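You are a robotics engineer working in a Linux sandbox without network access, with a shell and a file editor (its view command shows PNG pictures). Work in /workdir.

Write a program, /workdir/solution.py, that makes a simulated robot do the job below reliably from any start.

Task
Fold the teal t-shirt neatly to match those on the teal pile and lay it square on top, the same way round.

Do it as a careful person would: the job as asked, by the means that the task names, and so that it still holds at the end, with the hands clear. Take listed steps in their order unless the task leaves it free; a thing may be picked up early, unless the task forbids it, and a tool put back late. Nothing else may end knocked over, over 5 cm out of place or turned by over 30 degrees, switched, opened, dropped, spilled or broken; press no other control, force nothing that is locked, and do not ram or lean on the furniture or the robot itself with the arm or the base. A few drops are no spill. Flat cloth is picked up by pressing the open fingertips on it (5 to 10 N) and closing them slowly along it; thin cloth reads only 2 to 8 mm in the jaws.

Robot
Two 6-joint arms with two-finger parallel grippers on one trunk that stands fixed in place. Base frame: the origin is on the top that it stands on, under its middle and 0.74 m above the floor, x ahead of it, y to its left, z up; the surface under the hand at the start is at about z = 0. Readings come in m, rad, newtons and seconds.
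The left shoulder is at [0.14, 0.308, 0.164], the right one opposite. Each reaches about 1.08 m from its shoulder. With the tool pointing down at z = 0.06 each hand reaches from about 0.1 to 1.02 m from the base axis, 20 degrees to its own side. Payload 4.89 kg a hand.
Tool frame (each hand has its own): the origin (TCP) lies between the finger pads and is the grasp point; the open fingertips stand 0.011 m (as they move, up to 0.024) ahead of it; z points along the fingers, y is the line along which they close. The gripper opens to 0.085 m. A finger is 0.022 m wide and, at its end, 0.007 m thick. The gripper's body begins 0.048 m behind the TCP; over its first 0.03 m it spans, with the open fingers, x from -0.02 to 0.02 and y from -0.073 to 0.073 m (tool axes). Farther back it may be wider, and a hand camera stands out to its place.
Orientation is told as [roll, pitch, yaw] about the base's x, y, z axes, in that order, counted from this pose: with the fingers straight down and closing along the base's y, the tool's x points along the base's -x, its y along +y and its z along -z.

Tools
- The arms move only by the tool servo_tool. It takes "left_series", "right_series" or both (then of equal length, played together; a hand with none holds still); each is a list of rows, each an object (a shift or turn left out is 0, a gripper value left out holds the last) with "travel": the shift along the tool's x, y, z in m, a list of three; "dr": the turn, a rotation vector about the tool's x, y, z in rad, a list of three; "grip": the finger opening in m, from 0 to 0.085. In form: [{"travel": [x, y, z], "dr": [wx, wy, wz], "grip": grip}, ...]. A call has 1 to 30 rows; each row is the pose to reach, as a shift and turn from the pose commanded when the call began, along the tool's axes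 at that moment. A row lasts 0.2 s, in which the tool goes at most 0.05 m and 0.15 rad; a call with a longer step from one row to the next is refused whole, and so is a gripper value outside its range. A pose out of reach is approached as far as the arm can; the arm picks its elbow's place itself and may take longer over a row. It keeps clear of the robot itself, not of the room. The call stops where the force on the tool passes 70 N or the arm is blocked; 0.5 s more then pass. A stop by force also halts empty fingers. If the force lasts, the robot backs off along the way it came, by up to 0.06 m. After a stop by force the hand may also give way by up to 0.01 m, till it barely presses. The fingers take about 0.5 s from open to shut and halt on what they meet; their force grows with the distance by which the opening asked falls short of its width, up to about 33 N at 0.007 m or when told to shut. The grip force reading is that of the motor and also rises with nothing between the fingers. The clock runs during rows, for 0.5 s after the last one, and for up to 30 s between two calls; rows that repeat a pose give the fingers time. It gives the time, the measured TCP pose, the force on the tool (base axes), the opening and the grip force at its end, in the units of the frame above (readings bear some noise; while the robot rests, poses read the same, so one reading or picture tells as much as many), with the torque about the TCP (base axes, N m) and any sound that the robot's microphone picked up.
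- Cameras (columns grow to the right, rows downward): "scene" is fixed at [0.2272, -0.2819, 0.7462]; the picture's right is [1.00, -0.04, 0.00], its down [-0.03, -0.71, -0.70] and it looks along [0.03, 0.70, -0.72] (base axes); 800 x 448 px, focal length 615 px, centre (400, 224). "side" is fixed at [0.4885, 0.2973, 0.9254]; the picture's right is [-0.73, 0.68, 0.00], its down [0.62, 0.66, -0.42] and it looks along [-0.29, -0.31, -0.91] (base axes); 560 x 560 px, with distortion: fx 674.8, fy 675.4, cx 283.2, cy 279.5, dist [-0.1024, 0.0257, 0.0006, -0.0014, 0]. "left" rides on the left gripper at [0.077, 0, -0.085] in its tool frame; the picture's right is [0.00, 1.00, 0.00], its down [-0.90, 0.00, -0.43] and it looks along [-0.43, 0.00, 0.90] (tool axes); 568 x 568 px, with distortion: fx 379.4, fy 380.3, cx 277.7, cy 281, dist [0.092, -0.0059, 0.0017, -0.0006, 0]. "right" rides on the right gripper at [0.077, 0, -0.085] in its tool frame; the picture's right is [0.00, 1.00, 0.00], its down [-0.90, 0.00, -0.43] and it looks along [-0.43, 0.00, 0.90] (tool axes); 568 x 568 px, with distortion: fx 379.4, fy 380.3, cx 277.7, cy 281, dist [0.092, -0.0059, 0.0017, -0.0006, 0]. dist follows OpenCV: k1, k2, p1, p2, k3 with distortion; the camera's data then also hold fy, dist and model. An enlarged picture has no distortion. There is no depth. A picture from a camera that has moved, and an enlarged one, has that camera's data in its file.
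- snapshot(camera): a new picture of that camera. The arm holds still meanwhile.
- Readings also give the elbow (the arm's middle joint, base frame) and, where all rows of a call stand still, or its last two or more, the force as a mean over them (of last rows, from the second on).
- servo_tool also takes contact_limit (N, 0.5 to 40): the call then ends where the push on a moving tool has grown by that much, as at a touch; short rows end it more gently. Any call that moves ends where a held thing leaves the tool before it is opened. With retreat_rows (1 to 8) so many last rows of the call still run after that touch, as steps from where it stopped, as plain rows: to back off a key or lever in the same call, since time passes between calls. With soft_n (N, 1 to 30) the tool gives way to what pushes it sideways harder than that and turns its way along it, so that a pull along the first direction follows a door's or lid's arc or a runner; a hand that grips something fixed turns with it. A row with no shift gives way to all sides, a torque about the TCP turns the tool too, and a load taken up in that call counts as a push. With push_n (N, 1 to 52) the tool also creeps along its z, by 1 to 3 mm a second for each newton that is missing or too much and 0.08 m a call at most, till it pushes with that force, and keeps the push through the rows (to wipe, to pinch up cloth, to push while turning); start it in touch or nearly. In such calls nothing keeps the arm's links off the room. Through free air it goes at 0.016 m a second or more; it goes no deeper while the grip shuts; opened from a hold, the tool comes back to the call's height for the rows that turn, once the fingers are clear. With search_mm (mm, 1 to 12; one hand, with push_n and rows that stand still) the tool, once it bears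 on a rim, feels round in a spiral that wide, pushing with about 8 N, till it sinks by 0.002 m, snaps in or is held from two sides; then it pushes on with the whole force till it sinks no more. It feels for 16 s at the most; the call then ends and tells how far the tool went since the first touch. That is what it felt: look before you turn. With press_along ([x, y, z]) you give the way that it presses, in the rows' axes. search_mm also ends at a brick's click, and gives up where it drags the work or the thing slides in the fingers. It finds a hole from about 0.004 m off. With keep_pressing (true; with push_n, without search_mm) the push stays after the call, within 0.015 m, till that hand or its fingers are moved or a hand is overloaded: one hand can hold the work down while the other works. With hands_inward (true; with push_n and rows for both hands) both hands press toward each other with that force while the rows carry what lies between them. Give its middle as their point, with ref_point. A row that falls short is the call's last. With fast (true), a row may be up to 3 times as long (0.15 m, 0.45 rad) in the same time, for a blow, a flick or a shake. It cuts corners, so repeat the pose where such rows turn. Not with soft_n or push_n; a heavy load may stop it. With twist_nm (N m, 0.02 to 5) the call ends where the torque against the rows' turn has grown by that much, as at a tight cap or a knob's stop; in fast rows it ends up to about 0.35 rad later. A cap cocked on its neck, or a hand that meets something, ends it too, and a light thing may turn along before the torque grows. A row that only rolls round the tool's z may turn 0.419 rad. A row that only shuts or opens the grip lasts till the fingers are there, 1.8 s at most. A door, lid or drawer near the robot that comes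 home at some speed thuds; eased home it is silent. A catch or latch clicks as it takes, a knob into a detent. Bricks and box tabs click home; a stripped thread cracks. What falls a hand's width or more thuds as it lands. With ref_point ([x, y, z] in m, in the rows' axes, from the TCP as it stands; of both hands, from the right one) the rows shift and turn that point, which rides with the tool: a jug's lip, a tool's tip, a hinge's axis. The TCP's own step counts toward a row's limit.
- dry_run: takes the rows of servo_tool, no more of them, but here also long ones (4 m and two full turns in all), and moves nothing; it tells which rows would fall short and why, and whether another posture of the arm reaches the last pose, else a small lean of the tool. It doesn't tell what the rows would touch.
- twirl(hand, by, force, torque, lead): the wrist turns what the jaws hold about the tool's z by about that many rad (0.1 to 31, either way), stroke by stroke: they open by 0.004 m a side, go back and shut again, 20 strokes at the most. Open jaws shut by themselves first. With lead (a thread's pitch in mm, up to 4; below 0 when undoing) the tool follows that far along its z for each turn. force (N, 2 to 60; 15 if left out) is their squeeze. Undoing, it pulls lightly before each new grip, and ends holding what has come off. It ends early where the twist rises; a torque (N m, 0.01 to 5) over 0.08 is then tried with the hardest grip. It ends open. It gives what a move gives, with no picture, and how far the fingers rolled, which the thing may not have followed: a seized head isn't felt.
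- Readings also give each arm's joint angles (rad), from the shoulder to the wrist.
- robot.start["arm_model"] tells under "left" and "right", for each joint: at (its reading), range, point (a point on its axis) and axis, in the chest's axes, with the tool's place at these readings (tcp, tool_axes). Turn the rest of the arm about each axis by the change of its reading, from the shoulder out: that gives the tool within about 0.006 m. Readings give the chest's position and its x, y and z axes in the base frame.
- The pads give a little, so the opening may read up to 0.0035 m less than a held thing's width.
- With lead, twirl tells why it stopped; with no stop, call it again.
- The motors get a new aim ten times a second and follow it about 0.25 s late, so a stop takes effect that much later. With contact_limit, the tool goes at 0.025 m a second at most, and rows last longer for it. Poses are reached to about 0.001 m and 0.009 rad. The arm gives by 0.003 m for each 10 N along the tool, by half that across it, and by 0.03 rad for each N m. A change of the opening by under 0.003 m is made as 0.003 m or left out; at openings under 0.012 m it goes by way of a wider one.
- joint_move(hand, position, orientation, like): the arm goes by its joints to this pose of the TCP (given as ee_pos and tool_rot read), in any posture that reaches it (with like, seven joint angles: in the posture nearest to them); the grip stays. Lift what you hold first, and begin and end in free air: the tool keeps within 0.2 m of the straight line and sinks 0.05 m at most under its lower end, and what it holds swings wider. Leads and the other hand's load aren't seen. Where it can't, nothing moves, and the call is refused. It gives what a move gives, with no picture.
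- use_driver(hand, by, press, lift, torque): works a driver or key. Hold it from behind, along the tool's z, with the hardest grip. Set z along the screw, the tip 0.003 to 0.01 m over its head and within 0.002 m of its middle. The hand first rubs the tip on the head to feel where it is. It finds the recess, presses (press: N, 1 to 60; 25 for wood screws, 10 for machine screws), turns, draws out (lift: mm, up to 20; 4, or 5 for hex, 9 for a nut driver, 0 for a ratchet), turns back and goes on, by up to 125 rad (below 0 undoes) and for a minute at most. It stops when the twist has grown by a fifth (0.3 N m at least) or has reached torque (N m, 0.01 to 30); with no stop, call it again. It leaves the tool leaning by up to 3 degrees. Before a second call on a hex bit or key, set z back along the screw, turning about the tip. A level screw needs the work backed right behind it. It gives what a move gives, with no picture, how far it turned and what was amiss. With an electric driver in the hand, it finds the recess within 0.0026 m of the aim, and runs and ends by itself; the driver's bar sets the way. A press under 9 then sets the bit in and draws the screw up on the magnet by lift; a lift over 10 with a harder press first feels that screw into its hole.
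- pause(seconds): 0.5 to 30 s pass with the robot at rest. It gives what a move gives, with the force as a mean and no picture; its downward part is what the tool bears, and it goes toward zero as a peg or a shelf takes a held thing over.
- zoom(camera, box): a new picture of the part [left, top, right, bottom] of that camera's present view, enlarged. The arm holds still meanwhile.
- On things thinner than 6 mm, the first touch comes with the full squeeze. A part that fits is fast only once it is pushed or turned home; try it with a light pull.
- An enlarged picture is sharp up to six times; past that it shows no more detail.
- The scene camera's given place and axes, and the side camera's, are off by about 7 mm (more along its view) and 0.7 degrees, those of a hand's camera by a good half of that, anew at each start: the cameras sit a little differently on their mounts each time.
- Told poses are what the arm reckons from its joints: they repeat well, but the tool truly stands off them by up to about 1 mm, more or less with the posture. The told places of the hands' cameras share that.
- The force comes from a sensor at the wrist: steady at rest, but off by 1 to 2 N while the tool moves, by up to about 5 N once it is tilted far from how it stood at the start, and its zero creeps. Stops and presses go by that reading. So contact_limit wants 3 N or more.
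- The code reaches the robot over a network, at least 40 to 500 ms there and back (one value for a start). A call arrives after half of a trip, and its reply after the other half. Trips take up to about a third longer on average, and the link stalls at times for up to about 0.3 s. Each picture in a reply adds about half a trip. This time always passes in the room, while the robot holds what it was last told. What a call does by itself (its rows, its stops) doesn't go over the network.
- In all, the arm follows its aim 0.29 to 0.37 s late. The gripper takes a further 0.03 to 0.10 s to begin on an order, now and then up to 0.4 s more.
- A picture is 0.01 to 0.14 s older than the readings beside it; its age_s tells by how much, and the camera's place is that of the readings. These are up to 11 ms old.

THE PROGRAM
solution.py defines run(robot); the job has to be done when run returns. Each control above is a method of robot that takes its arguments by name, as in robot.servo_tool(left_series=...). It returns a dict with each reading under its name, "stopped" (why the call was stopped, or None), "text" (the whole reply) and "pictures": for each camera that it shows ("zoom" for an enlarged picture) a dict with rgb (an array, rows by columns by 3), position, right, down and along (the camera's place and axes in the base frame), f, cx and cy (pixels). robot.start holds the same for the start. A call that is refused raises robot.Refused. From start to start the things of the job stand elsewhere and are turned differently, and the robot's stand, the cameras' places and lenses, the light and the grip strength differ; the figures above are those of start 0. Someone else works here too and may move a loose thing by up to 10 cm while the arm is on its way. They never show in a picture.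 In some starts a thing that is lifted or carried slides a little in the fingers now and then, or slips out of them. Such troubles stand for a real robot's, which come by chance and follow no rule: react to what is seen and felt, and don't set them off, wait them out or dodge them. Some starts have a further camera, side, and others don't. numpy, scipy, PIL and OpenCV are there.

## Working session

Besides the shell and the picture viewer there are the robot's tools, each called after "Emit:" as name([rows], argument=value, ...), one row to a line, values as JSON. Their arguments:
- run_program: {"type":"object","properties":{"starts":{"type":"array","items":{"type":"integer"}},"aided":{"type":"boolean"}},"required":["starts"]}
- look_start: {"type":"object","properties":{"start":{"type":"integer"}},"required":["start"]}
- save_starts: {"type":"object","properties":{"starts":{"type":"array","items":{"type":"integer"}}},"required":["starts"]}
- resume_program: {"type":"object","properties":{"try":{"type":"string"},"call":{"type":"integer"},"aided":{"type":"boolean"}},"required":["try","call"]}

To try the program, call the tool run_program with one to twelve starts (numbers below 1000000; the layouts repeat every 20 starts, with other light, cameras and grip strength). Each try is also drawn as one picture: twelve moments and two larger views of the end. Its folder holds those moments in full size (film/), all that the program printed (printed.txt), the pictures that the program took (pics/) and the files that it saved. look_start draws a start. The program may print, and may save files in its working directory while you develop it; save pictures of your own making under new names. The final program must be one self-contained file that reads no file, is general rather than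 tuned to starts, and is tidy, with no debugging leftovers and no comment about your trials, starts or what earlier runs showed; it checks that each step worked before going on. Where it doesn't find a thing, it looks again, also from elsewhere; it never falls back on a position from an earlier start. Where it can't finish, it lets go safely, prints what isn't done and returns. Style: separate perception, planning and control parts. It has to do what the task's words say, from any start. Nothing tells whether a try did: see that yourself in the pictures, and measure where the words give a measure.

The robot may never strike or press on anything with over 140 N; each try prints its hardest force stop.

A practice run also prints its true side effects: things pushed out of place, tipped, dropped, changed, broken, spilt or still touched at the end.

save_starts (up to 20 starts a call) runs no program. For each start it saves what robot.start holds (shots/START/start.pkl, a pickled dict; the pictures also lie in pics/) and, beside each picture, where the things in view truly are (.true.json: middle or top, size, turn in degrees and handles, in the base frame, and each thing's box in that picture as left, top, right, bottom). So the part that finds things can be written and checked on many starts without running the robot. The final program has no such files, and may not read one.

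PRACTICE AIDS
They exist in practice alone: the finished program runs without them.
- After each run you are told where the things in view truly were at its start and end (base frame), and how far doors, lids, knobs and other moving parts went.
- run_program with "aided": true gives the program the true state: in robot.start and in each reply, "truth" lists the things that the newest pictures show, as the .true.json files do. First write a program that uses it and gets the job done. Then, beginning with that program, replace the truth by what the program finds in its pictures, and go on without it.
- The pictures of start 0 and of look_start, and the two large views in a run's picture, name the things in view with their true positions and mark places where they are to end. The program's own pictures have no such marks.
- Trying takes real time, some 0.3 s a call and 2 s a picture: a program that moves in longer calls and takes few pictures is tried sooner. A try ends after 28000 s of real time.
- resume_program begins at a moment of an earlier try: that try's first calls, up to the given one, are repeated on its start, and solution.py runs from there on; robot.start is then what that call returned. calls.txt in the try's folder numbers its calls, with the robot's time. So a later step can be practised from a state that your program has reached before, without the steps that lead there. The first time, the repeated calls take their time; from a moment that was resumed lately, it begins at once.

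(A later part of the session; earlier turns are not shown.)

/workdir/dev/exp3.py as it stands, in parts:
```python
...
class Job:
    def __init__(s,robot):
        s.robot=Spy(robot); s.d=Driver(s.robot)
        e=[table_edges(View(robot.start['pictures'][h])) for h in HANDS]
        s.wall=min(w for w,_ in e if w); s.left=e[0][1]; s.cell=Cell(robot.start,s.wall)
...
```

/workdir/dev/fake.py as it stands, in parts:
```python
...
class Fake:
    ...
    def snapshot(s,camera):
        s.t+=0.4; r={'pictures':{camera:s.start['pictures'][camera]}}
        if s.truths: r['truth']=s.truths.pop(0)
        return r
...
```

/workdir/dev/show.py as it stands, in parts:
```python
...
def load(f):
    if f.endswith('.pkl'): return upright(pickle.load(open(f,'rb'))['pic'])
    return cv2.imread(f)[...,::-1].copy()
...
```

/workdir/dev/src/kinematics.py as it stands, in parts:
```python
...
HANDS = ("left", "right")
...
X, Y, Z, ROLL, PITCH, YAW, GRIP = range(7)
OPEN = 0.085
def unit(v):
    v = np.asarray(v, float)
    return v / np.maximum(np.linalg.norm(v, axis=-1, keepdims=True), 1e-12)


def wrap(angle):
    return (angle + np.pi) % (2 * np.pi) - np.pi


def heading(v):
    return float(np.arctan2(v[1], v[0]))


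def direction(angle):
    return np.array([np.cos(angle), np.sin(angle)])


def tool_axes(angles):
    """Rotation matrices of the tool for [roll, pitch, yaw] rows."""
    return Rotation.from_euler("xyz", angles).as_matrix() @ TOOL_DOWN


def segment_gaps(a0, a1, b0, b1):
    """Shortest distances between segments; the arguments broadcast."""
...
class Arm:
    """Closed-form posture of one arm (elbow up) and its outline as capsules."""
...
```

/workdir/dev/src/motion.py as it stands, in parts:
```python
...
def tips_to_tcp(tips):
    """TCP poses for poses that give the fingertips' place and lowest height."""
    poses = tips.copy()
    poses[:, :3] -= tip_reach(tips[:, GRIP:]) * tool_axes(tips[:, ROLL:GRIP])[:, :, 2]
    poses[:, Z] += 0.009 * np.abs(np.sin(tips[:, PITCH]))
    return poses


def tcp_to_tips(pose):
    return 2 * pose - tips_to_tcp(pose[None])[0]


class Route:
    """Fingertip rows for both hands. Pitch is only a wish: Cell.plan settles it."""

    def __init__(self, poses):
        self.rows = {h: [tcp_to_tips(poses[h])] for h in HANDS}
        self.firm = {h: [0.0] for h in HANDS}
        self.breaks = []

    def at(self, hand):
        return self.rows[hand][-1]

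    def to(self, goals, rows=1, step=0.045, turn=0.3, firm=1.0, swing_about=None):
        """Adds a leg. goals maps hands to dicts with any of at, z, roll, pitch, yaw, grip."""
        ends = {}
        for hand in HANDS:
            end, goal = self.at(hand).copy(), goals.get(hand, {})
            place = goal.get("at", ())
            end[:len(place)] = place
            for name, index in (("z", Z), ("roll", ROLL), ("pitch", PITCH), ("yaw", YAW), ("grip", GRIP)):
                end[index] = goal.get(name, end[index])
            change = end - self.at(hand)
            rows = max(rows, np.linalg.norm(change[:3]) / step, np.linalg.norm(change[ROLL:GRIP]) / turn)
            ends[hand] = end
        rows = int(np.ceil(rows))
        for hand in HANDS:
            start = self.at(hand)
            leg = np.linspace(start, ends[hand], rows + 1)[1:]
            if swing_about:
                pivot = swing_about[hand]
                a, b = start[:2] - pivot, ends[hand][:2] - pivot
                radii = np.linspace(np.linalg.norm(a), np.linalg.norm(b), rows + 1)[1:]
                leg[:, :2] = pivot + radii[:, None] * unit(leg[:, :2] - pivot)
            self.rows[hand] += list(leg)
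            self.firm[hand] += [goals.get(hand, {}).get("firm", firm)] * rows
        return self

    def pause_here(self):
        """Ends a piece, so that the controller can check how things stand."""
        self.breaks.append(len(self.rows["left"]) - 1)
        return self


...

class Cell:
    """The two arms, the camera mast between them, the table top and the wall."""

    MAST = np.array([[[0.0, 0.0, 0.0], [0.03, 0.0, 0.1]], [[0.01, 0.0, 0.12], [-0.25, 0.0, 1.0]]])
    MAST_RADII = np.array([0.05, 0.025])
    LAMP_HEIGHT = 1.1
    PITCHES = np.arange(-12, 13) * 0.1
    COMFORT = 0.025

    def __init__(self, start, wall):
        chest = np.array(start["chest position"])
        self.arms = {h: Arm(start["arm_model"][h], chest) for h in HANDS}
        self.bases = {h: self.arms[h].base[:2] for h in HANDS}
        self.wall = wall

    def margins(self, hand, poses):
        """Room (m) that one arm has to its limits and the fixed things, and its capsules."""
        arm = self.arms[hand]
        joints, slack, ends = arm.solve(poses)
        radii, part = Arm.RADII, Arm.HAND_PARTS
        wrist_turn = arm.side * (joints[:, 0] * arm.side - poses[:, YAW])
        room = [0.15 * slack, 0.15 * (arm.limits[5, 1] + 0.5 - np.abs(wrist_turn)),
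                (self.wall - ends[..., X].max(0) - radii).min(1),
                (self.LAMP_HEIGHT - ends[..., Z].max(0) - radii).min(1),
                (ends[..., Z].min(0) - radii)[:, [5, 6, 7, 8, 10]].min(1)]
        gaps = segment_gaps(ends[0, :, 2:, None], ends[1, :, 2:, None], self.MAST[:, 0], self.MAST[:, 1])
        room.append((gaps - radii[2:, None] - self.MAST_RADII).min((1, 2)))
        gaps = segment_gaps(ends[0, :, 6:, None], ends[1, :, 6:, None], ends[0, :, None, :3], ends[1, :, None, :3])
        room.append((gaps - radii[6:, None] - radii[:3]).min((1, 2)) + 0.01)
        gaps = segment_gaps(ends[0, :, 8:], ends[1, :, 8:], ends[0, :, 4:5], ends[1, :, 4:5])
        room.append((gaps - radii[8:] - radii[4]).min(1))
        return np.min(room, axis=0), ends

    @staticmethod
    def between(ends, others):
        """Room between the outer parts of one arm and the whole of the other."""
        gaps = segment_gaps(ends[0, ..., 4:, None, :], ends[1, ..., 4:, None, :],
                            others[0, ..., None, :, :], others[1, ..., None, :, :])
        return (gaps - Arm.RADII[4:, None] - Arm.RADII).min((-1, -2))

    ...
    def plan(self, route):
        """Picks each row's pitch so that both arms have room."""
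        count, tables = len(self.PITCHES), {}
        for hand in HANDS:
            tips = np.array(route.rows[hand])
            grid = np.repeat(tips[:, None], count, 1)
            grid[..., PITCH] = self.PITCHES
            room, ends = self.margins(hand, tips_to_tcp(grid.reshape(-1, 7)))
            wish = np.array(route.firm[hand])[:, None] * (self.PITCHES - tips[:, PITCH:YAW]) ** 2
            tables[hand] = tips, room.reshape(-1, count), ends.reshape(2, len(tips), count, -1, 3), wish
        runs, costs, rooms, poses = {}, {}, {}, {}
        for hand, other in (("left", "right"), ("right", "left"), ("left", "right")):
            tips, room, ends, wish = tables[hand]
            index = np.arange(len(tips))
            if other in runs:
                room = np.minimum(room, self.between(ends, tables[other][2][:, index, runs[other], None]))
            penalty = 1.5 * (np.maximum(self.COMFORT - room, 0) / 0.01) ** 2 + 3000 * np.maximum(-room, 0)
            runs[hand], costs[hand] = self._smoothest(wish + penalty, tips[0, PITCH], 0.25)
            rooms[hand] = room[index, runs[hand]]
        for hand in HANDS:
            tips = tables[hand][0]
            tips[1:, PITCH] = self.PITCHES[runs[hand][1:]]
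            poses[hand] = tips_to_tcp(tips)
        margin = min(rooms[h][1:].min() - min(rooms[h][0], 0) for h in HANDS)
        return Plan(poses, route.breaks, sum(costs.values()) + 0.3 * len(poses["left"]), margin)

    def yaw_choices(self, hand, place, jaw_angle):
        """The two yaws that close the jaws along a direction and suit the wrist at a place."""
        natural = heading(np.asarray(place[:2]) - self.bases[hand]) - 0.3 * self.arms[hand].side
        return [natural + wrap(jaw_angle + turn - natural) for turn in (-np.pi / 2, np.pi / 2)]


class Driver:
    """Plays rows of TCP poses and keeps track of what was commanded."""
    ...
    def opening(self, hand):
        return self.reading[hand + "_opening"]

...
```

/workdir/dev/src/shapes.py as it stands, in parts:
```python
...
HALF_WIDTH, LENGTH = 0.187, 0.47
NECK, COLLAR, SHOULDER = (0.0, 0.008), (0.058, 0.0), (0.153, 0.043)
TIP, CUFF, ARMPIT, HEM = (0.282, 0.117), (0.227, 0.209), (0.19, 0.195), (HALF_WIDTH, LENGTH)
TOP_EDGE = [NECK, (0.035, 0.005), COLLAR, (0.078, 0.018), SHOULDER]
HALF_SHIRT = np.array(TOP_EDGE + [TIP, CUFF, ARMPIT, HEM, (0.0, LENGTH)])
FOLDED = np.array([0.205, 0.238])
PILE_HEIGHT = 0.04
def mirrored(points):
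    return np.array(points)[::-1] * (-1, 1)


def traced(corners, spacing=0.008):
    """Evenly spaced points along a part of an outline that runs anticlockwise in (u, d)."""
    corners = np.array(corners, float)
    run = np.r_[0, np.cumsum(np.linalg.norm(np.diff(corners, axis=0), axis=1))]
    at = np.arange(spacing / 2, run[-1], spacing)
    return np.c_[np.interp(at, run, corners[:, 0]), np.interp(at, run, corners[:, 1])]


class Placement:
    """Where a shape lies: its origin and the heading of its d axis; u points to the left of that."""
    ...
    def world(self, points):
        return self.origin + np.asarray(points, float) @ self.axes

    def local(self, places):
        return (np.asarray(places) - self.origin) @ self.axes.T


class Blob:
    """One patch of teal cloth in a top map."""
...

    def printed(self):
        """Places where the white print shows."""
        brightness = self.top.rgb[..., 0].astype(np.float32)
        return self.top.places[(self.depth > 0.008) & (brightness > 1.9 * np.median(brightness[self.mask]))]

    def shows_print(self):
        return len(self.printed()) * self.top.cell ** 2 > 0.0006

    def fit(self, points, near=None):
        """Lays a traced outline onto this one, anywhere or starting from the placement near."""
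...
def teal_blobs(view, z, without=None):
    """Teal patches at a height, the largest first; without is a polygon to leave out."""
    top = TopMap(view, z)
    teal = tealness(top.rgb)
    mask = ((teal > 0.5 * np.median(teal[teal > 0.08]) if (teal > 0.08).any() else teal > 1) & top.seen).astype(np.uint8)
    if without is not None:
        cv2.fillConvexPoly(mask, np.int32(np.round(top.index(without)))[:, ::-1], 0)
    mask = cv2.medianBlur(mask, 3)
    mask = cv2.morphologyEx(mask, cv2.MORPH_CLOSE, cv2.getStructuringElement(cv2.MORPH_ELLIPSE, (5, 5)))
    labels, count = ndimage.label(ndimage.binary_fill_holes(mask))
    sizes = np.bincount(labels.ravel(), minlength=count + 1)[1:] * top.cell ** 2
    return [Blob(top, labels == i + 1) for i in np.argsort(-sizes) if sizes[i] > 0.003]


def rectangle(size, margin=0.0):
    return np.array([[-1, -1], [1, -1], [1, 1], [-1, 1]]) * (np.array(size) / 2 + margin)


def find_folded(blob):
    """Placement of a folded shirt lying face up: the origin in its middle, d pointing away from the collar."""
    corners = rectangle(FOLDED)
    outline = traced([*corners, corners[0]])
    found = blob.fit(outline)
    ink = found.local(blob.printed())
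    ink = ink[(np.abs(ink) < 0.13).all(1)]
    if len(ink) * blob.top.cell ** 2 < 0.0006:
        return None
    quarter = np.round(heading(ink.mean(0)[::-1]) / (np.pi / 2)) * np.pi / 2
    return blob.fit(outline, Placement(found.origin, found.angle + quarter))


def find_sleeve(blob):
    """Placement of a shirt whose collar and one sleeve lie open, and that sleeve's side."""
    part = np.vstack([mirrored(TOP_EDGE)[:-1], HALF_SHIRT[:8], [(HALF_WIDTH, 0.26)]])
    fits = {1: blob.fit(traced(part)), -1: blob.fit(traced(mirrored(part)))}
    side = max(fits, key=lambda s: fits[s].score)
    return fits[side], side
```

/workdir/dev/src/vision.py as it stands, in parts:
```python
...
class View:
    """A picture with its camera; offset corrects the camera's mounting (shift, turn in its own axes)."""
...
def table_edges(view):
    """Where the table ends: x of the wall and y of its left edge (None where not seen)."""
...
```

View /workdir/dev/v.png

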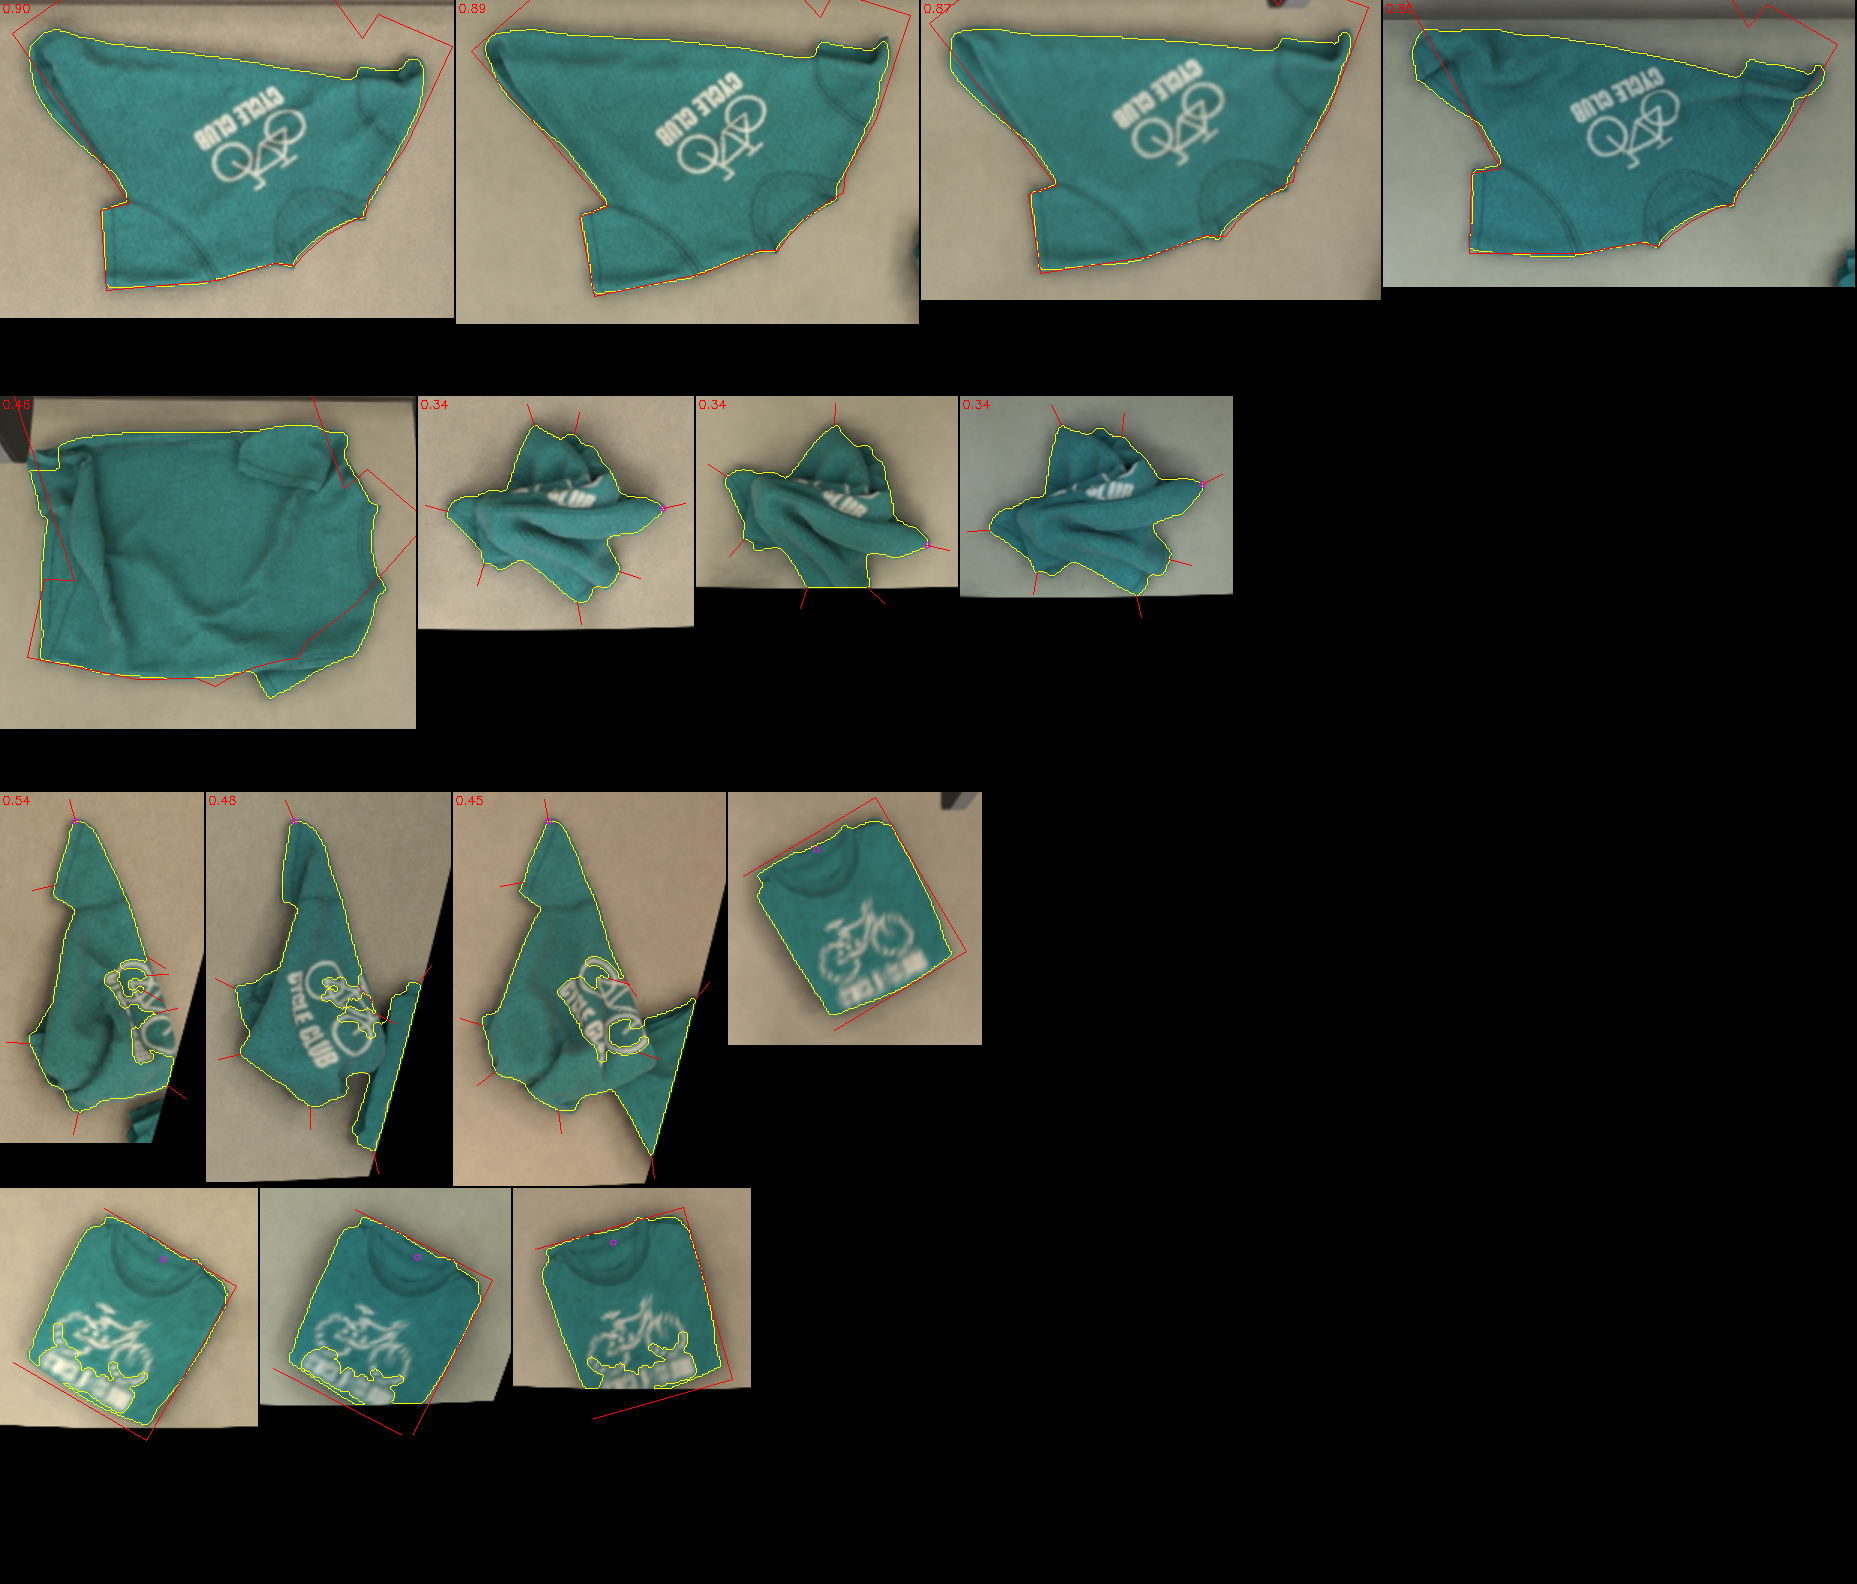

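```bash
cd /workdir/dev; python3 - <<'EOF'
s=open('src/shapes.py').read()
s=s.replace("cv2.MORPH_ELLIPSE, (5, 5)","cv2.MORPH_ELLIPSE, (11, 11)")
s=s.replace("FOLDED = np.array([0.205, 0.238])","FOLDED = np.array([0.208, 0.238])")
a=s.index("def find_folded"); b=s.index("def find_sleeve")
s=s[:a]+'''def bounding_box(blob, angle):
    """The tightest rectangle round a blob, its d axis near a heading: (placement of its middle, size)."""
    middle, _, degrees = cv2.minAreaRect(blob.contour.astype(np.float32))
    angle += wrap(4 * (np.radians(degrees) - angle)) / 4
    box = Placement(middle, angle)
    size = np.ptp(box.local(blob.contour), axis=0)
    box.score = blob.area / size.prod()
    return box, size


def find_folded(blob):
    """Placement of a folded shirt lying face up: the origin in its middle, d pointing away from the collar."""
    hull = blob.hull()
    box, size = bounding_box(hull, 0.0)
    if not blob.shows_print() or np.abs(size - FOLDED.mean()).max() > 0.07:
        return None
    ink = box.local(blob.printed()).mean(0)
    box, size = bounding_box(hull, box.angle + heading(ink[::-1]))
    box.score = min(box.score, blob.area / hull.area)
    return box


def flat_tips(blob, other):
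    """Tips of a blob, those first that a view from elsewhere shows in the same place: they lie on the table."""
    others = np.array([place for place, _ in other.tips()]).reshape(-1, 2)

    def worth(tip):
        parallax = np.linalg.norm(others - tip[0], axis=1).min(initial=0.05)
        return np.linalg.norm(tip[0] - blob.centre) - 2 * max(parallax - 0.01, 0)

    return sorted(blob.tips(), key=worth, reverse=True)


'''+s[b:]
s=s.replace('''    def printed(self):''','''    def hull(self):
        corners = cv2.convexHull(np.int32(np.round(self.top.index(self.contour)))[:, ::-1].copy())
        return Blob(self.top, cv2.fillConvexPoly(np.zeros(self.mask.shape, np.uint8), corners, 1) > 0)

    def printed(self):''')
s+='''

def find_half_folded(blob):
    """Placement of a shirt whose side of positive u lies open, and u of the other edge at collar and hem."""
    part = np.vstack([[(-0.078, 0.018)], mirrored(TOP_EDGE[:3])[:-1], HALF_SHIRT, [(-0.07, LENGTH)]])
    shirt = blob.fit(traced(part))
    depths = np.linspace(0.08, LENGTH - 0.06, 12)
    edge = -blob.edge(shirt.world(np.c_[0 * depths, depths]), -shirt.axes[0], 0.3)
    return shirt, np.polyval(np.polyfit(depths, edge, 1), [0, LENGTH])
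'''
open('src/shapes.py','w').write(s)

s=open('src/motion.py').read()
a=s.index("class Route:"); b=s.index("class Cell:")
s=s[:a]+'''class Route:
    """Fingertip rows for both hands. Pitch is only a wish: Cell.plan settles it."""

    FIELDS = {"z": Z, "roll": ROLL, "pitch": PITCH, "yaw": YAW, "grip": GRIP}

    def __init__(self, cell, poses):
        self.cell, self.breaks, self.surcharge = cell, [], 0.0
        self.rows = {h: [tcp_to_tips(poses[h])] for h in HANDS}
        self.firm = {h: [1.0] for h in HANDS}
        self.load = {h: [0.0] for h in HANDS}

    def at(self, hand):
        return self.rows[hand][-1]

    def to(self, goals, rows=1, step=0.048, turn=0.3, curved=False):
        """Adds a leg. goals maps hands to dicts with any of at, FIELDS, firm (how much
        the pitch matters from there on) and load (how far cloth hangs under the fingers)."""
        ends = {}
        for hand in HANDS:
            end, goal = self.at(hand).copy(), goals.get(hand, {})
            place = goal.get("at", ())
            end[:len(place)] = place
            for name, index in self.FIELDS.items():
                end[index] = goal.get(name, end[index])
            change = end - self.at(hand)
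            rows = max(rows, np.linalg.norm(change[:3]) / step, np.linalg.norm(change[ROLL:GRIP]) / turn)
            ends[hand] = end
        rows = int(np.ceil(rows))
        for hand in HANDS:
            start, goal, pivot = self.at(hand), goals.get(hand, {}), self.cell.bases[hand]
            leg = np.linspace(start, ends[hand], rows + 1)[1:]
            if curved:
                radii = np.linspace(*(np.linalg.norm(p[:2] - pivot) for p in (start, ends[hand])), rows + 1)[1:]
                leg[:, :2] = pivot + radii[:, None] * unit(leg[:, :2] - pivot)
            self.rows[hand] += list(leg)
            firm = goal.get("firm", self.firm[hand][-1])
            self.firm[hand] += [min(firm, 1.0) if curved and goal else firm] * (rows - 1) + [firm]
            self.load[hand] += [goal.get("load", self.load[hand][-1])] * rows
        return self

    def pause_here(self):
        """Ends a piece, so that the controller can check how things stand."""
        self.breaks.append(len(self.rows["left"]) - 1)
        return self


class Plan:
    def __init__(self, poses, breaks, cost, margin):
        self.cost, self.margin = cost, margin
        cuts = sorted({0, *breaks, len(poses["left"]) - 1})
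        self.pieces = [{h: poses[h][a + 1:b + 1] for h in HANDS} for a, b in zip(cuts, cuts[1:])]


'''+s[b:]
s=s.replace('''    def margins(self, hand, poses):
''','''    def margins(self, hand, poses, load=0.0):
''')
s=s.replace('''        return np.min(room, axis=0), ends
''','''        bottom = poses[:, :3] - np.minimum(load, poses[:, Z])[:, None] * (0, 0, 1)
        gaps = segment_gaps(poses[:, None, :3], bottom[:, None], ends[0, :, :3], ends[1, :, :3])
        room.append((gaps - radii[:3]).min(1))
        return np.min(room, axis=0), ends
''').replace("poses, load=0.0)","poses, load)")
s=s.replace("tips_to_tcp(grid.reshape(-1, 7)))","tips_to_tcp(grid.reshape(-1, 7)), np.repeat(route.load[hand], count))")
s=s.replace("return (gaps - Arm.RADII[4:, None] - Arm.RADII).min((-1, -2))","return (gaps - Arm.RADII[4:, None] - Arm.RADII - Cell.KEEP_OUT).min((-1, -2))")
s=s.replace("    COMFORT = 0.025\n","    COMFORT = 0.025\n    KEEP_OUT = np.repeat([0.025, 0.01], [5, 6])\n")
s=s.replace("sum(costs.values()) + 0.3 * len(poses[\"left\"]), margin)","sum(costs.values()) + 0.3 * len(poses[\"left\"]) + route.surcharge, margin)")
s=s.replace('''        for hand, other in (("left", "right"), ("right", "left"), ("left", "right")):
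            tips, room, ends, wish = tables[hand]
            index = np.arange(len(tips))
            if other in runs:
                room = np.minimum(room, self.between(ends, tables[other][2][:, index, runs[other], None]))
''','''        for hand, other in (HANDS, HANDS[::-1], HANDS, HANDS[::-1]):
            tips, room, ends, wish = tables[hand]
            index = np.arange(len(tips))
            if other in runs:
                others = tables[other][2][:, index, runs[other], None]
                room = np.minimum(room, np.minimum(self.between(ends, others), self.between(others, ends)))
''')
open('src/motion.py','w').write(s)
EOF
cat > src/moves.py <<'EOF'
from motion import *
from shapes import *
from collections import namedtuple

LEFT, RIGHT = HANDS
TUNE = dict(sleeve=(0.245, 0.125), hem_in=0.03, turn=-0.7, drag=0.04, brush=0.03, thick=0.006, arc=0.85, z=0.0015,
            bulge=0.008, corner_in=0.045, corner_u=0.075, push=0.0, hem_u=0.03, rows=6)

# anchor: where the inner finger holds the cloth still; angle: heading from there to the outer finger
Grasp = namedtuple("Grasp", "anchor angle opening thick", defaults=(0.05, 0.002))


def sag(height, length, friction=0.6):
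    """By how much cloth that is dragged from a height falls short of its flat length."""
    if height >= length:
        return length
    lifted = np.sqrt((1 + friction ** 2) * height ** 2 + 2 * friction * height * length) - friction * height
    scale = friction * (length - lifted)
    return lifted - scale * np.arcsinh(lifted / scale)


def viewpoint(target, distance, yaw=0.0, pitch=0.2):
    """Goal from which the hand's camera has a place on the table in the middle of its free view."""
    axes = tool_axes([0, pitch, yaw])
    tips = np.r_[target, 0] - axes @ (distance * np.array([-0.2, 0, 0.98]) + (0.077, 0, -0.096))
    return dict(at=tips, roll=0, pitch=pitch, yaw=yaw, grip=OPEN, firm=60, load=0)


class Moves(Route):
    """The things that the hands do with cloth, as legs of a route."""

    HOVER = 0.11

    def lean(self, hand, toward, amount, yaw=None):
        """Roll that points the fingers toward a heading."""
        return amount * np.sin(toward - (self.at(hand)[YAW] if yaw is None else yaw))

    def travel(self, goals, first=None):
        """Through free air; first names a hand that goes ahead of the other."""
        low = [h for h in goals if self.at(h)[Z] < self.HOVER - 0.01]
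        if low:
            self.to({h: dict(z=self.HOVER, firm=1) for h in low}, step=0.06)
        for part in ([first], HANDS) if first in goals and len(goals) > 1 else (HANDS,):
            self.to({h: goals[h] for h in part if h in goals}, step=0.11, turn=0.36, curved=True)
        return self

    def pinch(self, grasps, yaws, idle=None, first=None):
        """Sets the fingertips down; the outer finger sweeps along the table to the inner one."""
        def pose(hand, share, lift):
            grasp = grasps[hand]
            width = grasp.opening * (1 - share)
            slope = (grasp.thick - TUNE["z"]) / max(width, 0.025)
            return dict(at=(*(grasp.anchor + width / 2 * direction(grasp.angle)), (grasp.thick + TUNE["z"]) / 2 + lift),
                        roll=self.lean(hand, grasp.angle, -np.arcsin(slope), yaws[hand]), yaw=yaws[hand], pitch=0,
                        grip=width if width > 0.012 else 0, firm=2)

        self.travel({**(idle or {}), **{h: pose(h, 0, self.HOVER) for h in grasps}}, first)
        self.to({h: pose(h, 0, 0.03) for h in grasps}, rows=2)
        self.to({h: pose(h, 0, 0.025) for h in grasps}).pause_here()
        self.to({h: pose(h, 0, 0.004) for h in grasps})
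        self.to({h: pose(h, 0, 0) for h in grasps})
        for share in np.linspace(0, 1, TUNE["rows"] + 1)[1:]:
            self.to({h: pose(h, share, 0) for h in grasps})
        self.to({h: pose(h, 1, 0.002) for h in grasps}, rows=2)
        return self.to({h: {**pose(h, 1, 0.012), "firm": 1} for h in grasps}).pause_here()

    def let_go(self, hands, away):
        """Opens so that the held edge falls toward a heading, and strokes it down."""
        way = np.r_[direction(away), 0]
        self.to({h: dict(at=self.at(h)[:3] + 0.02 * way + (0, 0, 0.003), grip=0.04, load=0,
                         roll=0.5 * self.at(h)[ROLL]) for h in hands}, rows=2)
        self.to({h: dict(at=self.at(h)[:3] + 0.003 * way) for h in hands})
        self.to({h: dict(at=self.at(h)[:3] + TUNE["brush"] * way + (0, 0, 0.004)) for h in hands}, rows=2)
        return self.to({h: dict(z=self.at(h)[Z] + 0.05) for h in hands}, rows=2)

    def drag(self, ends, lengths, way, heights, lag, surface=0.0, lean=0.45, rows=11):
        """Lowers hanging cloth along a heading. Laid flat, it would have the hands at ends;
        it touches down lag short of that. heights gives each hand's first and last height."""
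        for share in np.linspace(0, 1, rows + 1)[1:]:
            goals = {}
            for hand, (top, bottom) in heights.items():
                z = bottom + (top - bottom) * (1 - share) ** 1.3
                short = sag(z, lengths[hand]) + lag * (1 - share)
                goals[hand] = dict(at=(*(ends[hand] - short * direction(way)), surface + z),
                                   roll=self.lean(hand, way, lean * share), load=min(z, lengths[hand]) * (share < 0.5))
            self.to(goals, step=0.07)
        return self

    def fold(self, ends, toward, height, rows):
        """Swings held edges over to their ends; toward is the heading from there to the crease."""
        starts = {h: self.at(h)[:3].copy() for h in ends}
        for angle in np.linspace(0, np.pi, rows + 1)[1:]:
            share, goals = (1 - np.cos(angle)) / 2, {}
            for hand, end in ends.items():
                span = np.r_[end, height] - starts[hand]
                arch = TUNE["arc"] * max(np.linalg.norm(span[:2]) / 2 - 0.01, 0) * np.sin(angle)
                goals[hand] = dict(at=starts[hand] + share * span + (0, 0, arch),
                                   roll=self.lean(hand, toward, 0.45 * angle / np.pi))
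            self.to(goals, step=0.07)
        return self
EOF
cat > src/job.py <<'EOF'
from moves import *
import itertools


class Setback(Exception):
    """A step did not go as planned."""


def note(*words):
    pass


class Job:
    def __init__(self, robot):
        self.robot, self.driver = robot, Driver(robot)
        edges = [table_edges(View(robot.start["pictures"][h])) for h in HANDS]
        self.wall = min((wall for wall, _ in edges if wall), default=0.6)
        self.left_edge = min((left for _, left in edges if left), default=0.5)
        self.cell = Cell(robot.start, self.wall)
        self.pile, self.middle = None, 0.15
        self.outward = {}

    # ---- running plans

    def choose(self, build, *choices):
        plans = [(self.cell.plan(build(Moves(self.cell, self.driver.poses), *c)), c) for c in itertools.product(*choices)]
        plan, choice = min(plans, key=lambda p: p[0].cost)
        note("plan", build.__name__, plan, choice, self.cell)
        if plan.margin < -0.005:
            raise Setback("no room for the arms")
        return plan, choice

    def play(self, piece, holding=(), **options):
        trouble = self.driver.play(piece, **options)
        if trouble:
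            raise Setback(trouble)
        for hand in holding:
            if self.driver.opening(hand) < 0.0008:
                raise Setback("the " + hand + " hand holds nothing")

    def perform(self, plan, holding=()):
        """Plays a plan; after each piece that ends with shut fingers, they must hold cloth."""
        for piece in plan.pieces:
            self.play(piece, [h for h in HANDS if piece[h][-1, GRIP] == 0])

    def view(self, hand, tag):
        self.robot.tag = tag
        return View(self.robot.snapshot(camera=hand)["pictures"][hand])

    # ---- looking

    def posts(self):
        pile = self.pile.origin if self.pile else (0.29, -0.28)
        return {LEFT: viewpoint((self.wall - 0.29, self.middle), 0.69), RIGHT: viewpoint(np.maximum(pile, (0.27, -1)), 0.53)}

    def go_to_posts(self):
        def posts(moves, first):
            return moves.travel(self.posts(), first).to({})
        self.perform(self.choose(posts, (None, LEFT, RIGHT))[0])

    def locate_pile(self):
        found = [find_folded(blob) for blob in teal_blobs(self.view(RIGHT, "pile"), 0.035)]
        found = [f for f in found if f and f.score > 0.8]
        if found:
            self.pile = max(found, key=lambda f: f.score)
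            note("pile", self.pile.origin, np.degrees(self.pile.angle) - 90, self.pile.score)

    def shirt_in(self, hand, tag, z=0.005):
        blobs = teal_blobs(self.view(hand, tag), z, self.pile.world(rectangle(FOLDED, 0.015)))
        if not blobs:
            raise Setback("the shirt is not in view")
        return blobs[0]

    # ---- laying out the work

    def free_from(self, x):
        """The least y at which cloth that lies beyond an x stays clear of the pile."""
        outline = self.pile.world(traced([*rectangle(FOLDED, 0.03), -FOLDED / 2 - 0.03]))
        return outline[outline[:, X] > x, Y].max(initial=-0.3)

    def layout(self):
        """Where the shirt is to lie face down: the collar to the right, one crease near the wall."""
        x = min(self.wall - 0.07, 0.60) - FOLDED[0] / 2
        y = max(max(self.free_from(x - u - 0.01) - d for u, d in (COLLAR, SHOULDER, TIP)) + 0.02, -0.16)
        return Placement((x, y), np.pi / 2)

    def turned(self, moves, hand, outward, heading_to):
        return moves.at(hand)[YAW] + wrap(heading_to - outward)

    # ---- steps

    def hang_and_trail(self, tip, angle):
        """The right hand lifts the shirt by a tip and trails its lowest corner onto the table."""
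        across = angle + np.pi / 2
        grasp = Grasp(tip - 0.027 * direction(angle) - 0.025 * direction(across), across)
        x = min(self.wall - 0.2, 0.46)
        parks = [dict(at=(0.36, 0.62, 0.40), yaw=-1.3, pitch=-0.8), dict(at=(self.wall - 0.1, 0.47, 0.55), yaw=0, pitch=-0.5),
                 dict(at=(0.0, 0.85, 0.45), yaw=1.8, pitch=-0.3)]

        def hang(moves, yaw, park, y):
            moves.surcharge = 60 * (0.3 - y) + 2 * abs(yaw - 1.5)
            moves.pinch({RIGHT: grasp}, {RIGHT: yaw}, {LEFT: {**parks[park], "roll": 0, "firm": 1}}, LEFT)
            middle = (moves.at(RIGHT)[:2] + (x, 0.1)) / 2
            moves.to({RIGHT: dict(at=(*middle, 0.2))}, step=0.07)
            moves.to({RIGHT: dict(at=(x, y - 0.1, 0.45), yaw=yaw + TUNE["turn"] / 2, pitch=-0.3),
                      LEFT: dict(at=(0.40, 0.66, 0.42), yaw=0, pitch=-0.2)}, step=0.09, curved=True)
            moves.to({RIGHT: dict(at=(x, y, 0.62), yaw=yaw + TUNE["turn"], pitch=-0.7)}, step=0.06).to({}, rows=2)
            moves.to({RIGHT: dict(at=(x, y - 0.12, 0.50))}, rows=4)
            moves.to({RIGHT: dict(at=(x, y - 0.38, 0.36), pitch=-0.4), LEFT: viewpoint((x, y - 0.03), 0.45, -0.4, 0.0)}, rows=7, step=0.08)
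            return moves.to({})

        self.perform(self.choose(hang, self.cell.yaw_choices(RIGHT, tip, across), range(3), (0.28, 0.2, 0.12))[0])

    def stretch_and_lay(self):
        """The left hand takes the trailing corner; the hands lay the shirt out, doubled along the line between them."""
        held = tcp_to_tips(self.driver.poses[RIGHT])[:3]
        tail = self.shirt_in(LEFT, "tail")
        tip, angle = max(tail.tips(), key=lambda t: t[0][Y] - 0.3 * abs(t[0][X] - held[X]))
        grasp = Grasp(tip - TUNE["hem_in"] * direction(angle), angle)
        span = np.linalg.norm(grasp.anchor - held[:2]) + sag(held[Z], 0.55)
        note("tail", tip, angle, span)
        span = 0.52
        x_end = self.wall - 0.08
        x_start = max(x_end - 0.36, 0.24)
        y = max(self.free_from(x_end - 0.3), -0.17)

        def take(moves, yaw):
            moves.surcharge = 5 * abs(yaw - angle + np.pi / 2 + 0.5)
            moves.pinch({LEFT: grasp}, {LEFT: yaw})
            moves.to({LEFT: dict(z=0.12)}, step=0.06)
            return moves.to({LEFT: dict(at=(x_start + 0.1, y + span - 0.02, 0.4), yaw=yaw + wrap(np.pi / 2 - angle), pitch=0),
                             RIGHT: dict(at=(x_start + 0.1, y, 0.4), pitch=-0.4)}, step=0.06)

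        self.perform(self.choose(take, self.cell.yaw_choices(LEFT, tip, angle))[0])
        self.pull_taut()

        def lay(moves, look_yaw, look_pitch):
            moves.surcharge = 20 * (0.2 - look_pitch)
            moves.to({h: dict(at=(x_start, moves.at(h)[Y], 0.34), load=0.3) for h in HANDS}, rows=4).to({})
            moves.to({h: dict(at=(x_end, moves.at(h)[Y], 0.02), pitch=-0.2, load=0) for h in HANDS}, rows=10)
            moves.let_go([RIGHT], -np.pi / 2)
            return moves.travel({RIGHT: viewpoint((x_end - 0.17, y + 0.2), 0.55, look_yaw, look_pitch)}).to({})

        self.perform(self.choose(lay, (0, 0.7), (0.2, 0, -0.2))[0])

    def pull_taut(self):
        piece = {h: np.repeat(self.driver.poses[h][None], 10, 0) for h in HANDS}
        piece[LEFT][:, Y] += np.linspace(0.007, 0.07, 10)
        self.driver.play(piece, contact_limit=3.0)
        for hand in HANDS:
            self.driver.poses[hand][GRIP] = 0

    def lay_face_down(self, shirt, side, hem_held):
        """Hangs the shirt by one side, lays it toward the wall and folds that side over."""
        outward = shirt.angle + side * np.pi / 2
        sleeve, hem = np.array(TUNE["sleeve"]), np.array(HEM) - (0.021, 0.021) if hem_held else np.array(HEM) - (0.03, 0.02)
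        grasps = {RIGHT: Grasp(shirt.world(sleeve * (side, 1)), outward)}
        if not hem_held:
            grasps[LEFT] = Grasp(shirt.world(hem * (side, 1)), outward)
        goal = self.layout()
        anchors = {LEFT: hem, RIGHT: sleeve}
        ends = {h: goal.world(anchors[h] * (-1, 1)) for h in HANDS}
        lengths = {LEFT: hem[0] + HALF_WIDTH, RIGHT: sleeve[0] + TIP[0]}
        rise = sleeve[0] - hem[0]
        top = lengths[RIGHT] + 0.03
        heights = {LEFT: (top - rise, 0.12), RIGHT: (top, 0.12 + rise)}
        crease = goal.origin[X] + FOLDED[0] / 2
        facing = np.pi if side > 0 else 0.0

        def lay(moves, right_yaw, left_yaw, lag):
            moves.surcharge = 300 * (TUNE["drag"] - lag)
            moves.pinch(grasps, {LEFT: left_yaw, RIGHT: right_yaw})
            yaws = {RIGHT: right_yaw + wrap(facing - outward),
                    LEFT: moves.at(LEFT)[YAW] + wrap(facing - (np.pi / 2 if hem_held else outward))}
            starts = {h: np.r_[ends[h] - (lengths[h] + lag, 0), heights[h][0]] for h in HANDS}
            between = {h: (moves.at(h)[:2] + starts[h][:2]) / 2 for h in HANDS}
            moves.to({h: dict(z=0.08, pitch=0) for h in HANDS}, rows=2)
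            moves.to({h: dict(at=(0.38, starts[h][Y], starts[h][Z] - 0.1), yaw=yaws[h], roll=0) for h in HANDS}, step=0.07, turn=0.2)
            moves.to({h: dict(at=(0.34, *starts[h][1:] + (0, 0.02)), load=lengths[h]) for h in HANDS}, rows=3)
            moves.to({h: dict(at=starts[h] + (0.02, 0, 0.01)) for h in HANDS}, step=0.04)
            moves.to({h: dict(at=starts[h]) for h in HANDS}, rows=2).pause_here()
            moves.drag(ends, lengths, 0.0, heights, lag)
            for share, arch in ((0.5, 0.9), (0.85, 0.55), (1, 0)):
                flaps = {h: ends[h][X] - crease - TUNE["bulge"] for h in HANDS}
                moves.to({h: dict(at=(crease - share * flaps[h], ends[h][Y], 0.012 + arch * flaps[h])) for h in HANDS}, rows=2, step=0.06)
            moves.to({}).pause_here()
            return moves.let_go(HANDS, np.pi)

        left_yaws = [None] if hem_held else self.cell.yaw_choices(LEFT, grasps[LEFT].anchor, outward)
        plan, _ = self.choose(lay, self.cell.yaw_choices(RIGHT, grasps[RIGHT].anchor, outward), left_yaws, (TUNE["drag"], 0.02, 0.0))
        self.perform(plan)
        self.middle = goal.origin[Y] + LENGTH / 2

    def fold_over(self, anchor_sets, angle, ends_for, height, rows, thick=0.002):
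        """Both hands pinch along an edge that faces a heading and fold it over."""
        def fold(moves, anchors, left, right, first):
            grasps = {h: Grasp(anchors[h], angle, 0.05, thick) for h in HANDS}
            yaws = {h: self.cell.yaw_choices(h, anchors[h], angle)[i] for h, i in zip(HANDS, (left, right))}
            moves.pinch(grasps, yaws, first=first)
            moves.fold({h: ends_for(anchors[h]) for h in HANDS}, angle, height, rows).to({}).pause_here()
            return moves.let_go(HANDS, angle + np.pi)

        self.perform(self.choose(fold, anchor_sets, (0, 1), (0, 1), (None,))[0])

    def fold_near_side(self, blob, shirt, far_edge):
        hem = np.array(HEM) - (0.03, 0.02)
        hem[1] = 0.3 + blob.edge(shirt.world((hem[0] - 0.01, 0.3)), shirt.axes[1]) - 0.02
        hem[0] = blob.edge(shirt.world((0, hem[1] - 0.01)), shirt.axes[0], 0.3) - 0.03
        crease = FOLDED[0] / 2 + 0.6 * (far_edge + FOLDED[0] / 2)
        foot = shirt.world((crease[0], 0))
        along = unit(shirt.world((crease[1], LENGTH)) - foot)
        normal = np.array([-along[Y], along[X]])

        def ends_for(anchor):
            return anchor - (2 * (anchor - foot) @ normal - TUNE["bulge"]) * normal

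        self.fold_over([{LEFT: shirt.world(hem), RIGHT: shirt.world(TUNE["sleeve"])}], heading(normal), ends_for, 0.014, 7)

    def fold_hem(self, blob, box, size):
        sides = blob.edge(box.world((0, size[1] / 2 - 0.05)), box.axes[0]), -blob.edge(box.world((0, size[1] / 2 - 0.05)), -box.axes[0])
        anchors = []
        for u in (sides[0] - TUNE["hem_u"], sides[1] + TUNE["hem_u"]):
            anchors.append(box.world((u, blob.edge(box.world((u, 0)), box.axes[1], 0.3) - 0.03)))

        def ends_for(anchor):
            return box.world((box.local(anchor)[0], -size[1] / 2 + 0.035))

        self.fold_over([dict(zip(HANDS, anchors)), dict(zip(HANDS, anchors[::-1]))], box.angle, ends_for, 0.022, 12, 0.003)

    def turn_onto_pile(self, box, size):
        """Takes the face-down packet by its collar end and lays it face up on the pile."""
        pile, outward, forward = self.pile, box.angle + np.pi, self.pile.angle + np.pi
        anchors = {h: np.array([side * TUNE["corner_u"], -size[1] / 2 + TUNE["corner_in"]]) for h, side in zip(HANDS, (1, -1))}
        grasps = {h: Grasp(box.world(anchors[h]), outward, TUNE["corner_in"] + 0.02, TUNE["thick"]) for h in HANDS}
        ends = {h: pile.world(anchors[h] * (-1, 1)) for h in HANDS}
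        length = size[1] - TUNE["corner_in"]
        turn = wrap(forward + np.pi - outward)
        if turn > 0:
            turn -= 2 * np.pi
        note("turn", turn, ends)
        raise Setback("todo")
EOF
python3 tv.py | tail -4; sed -n '/def margins/,/def _smoothest/p' src/motion.py | head -5
```

```text
18 0.93 [ 0.00257023 -0.00352156] -0.10274696350097656
2 0.88 [-0.00282738 -0.00085235] 0.35402297973635655
9 0.89 [ 0.00680004 -0.00440009] 0.4349517822265625
7 0.89 [ 0.00380001 -0.00039998] 0.4349327087402344
    def margins(self, hand, poses, load):
        """Room (m) that one arm has to its limits and the fixed things, and its capsules."""
        arm = self.arms[hand]
        joints, slack, ends = arm.solve(poses)
        radii, part = Arm.RADII, Arm.HAND_PARTS
```

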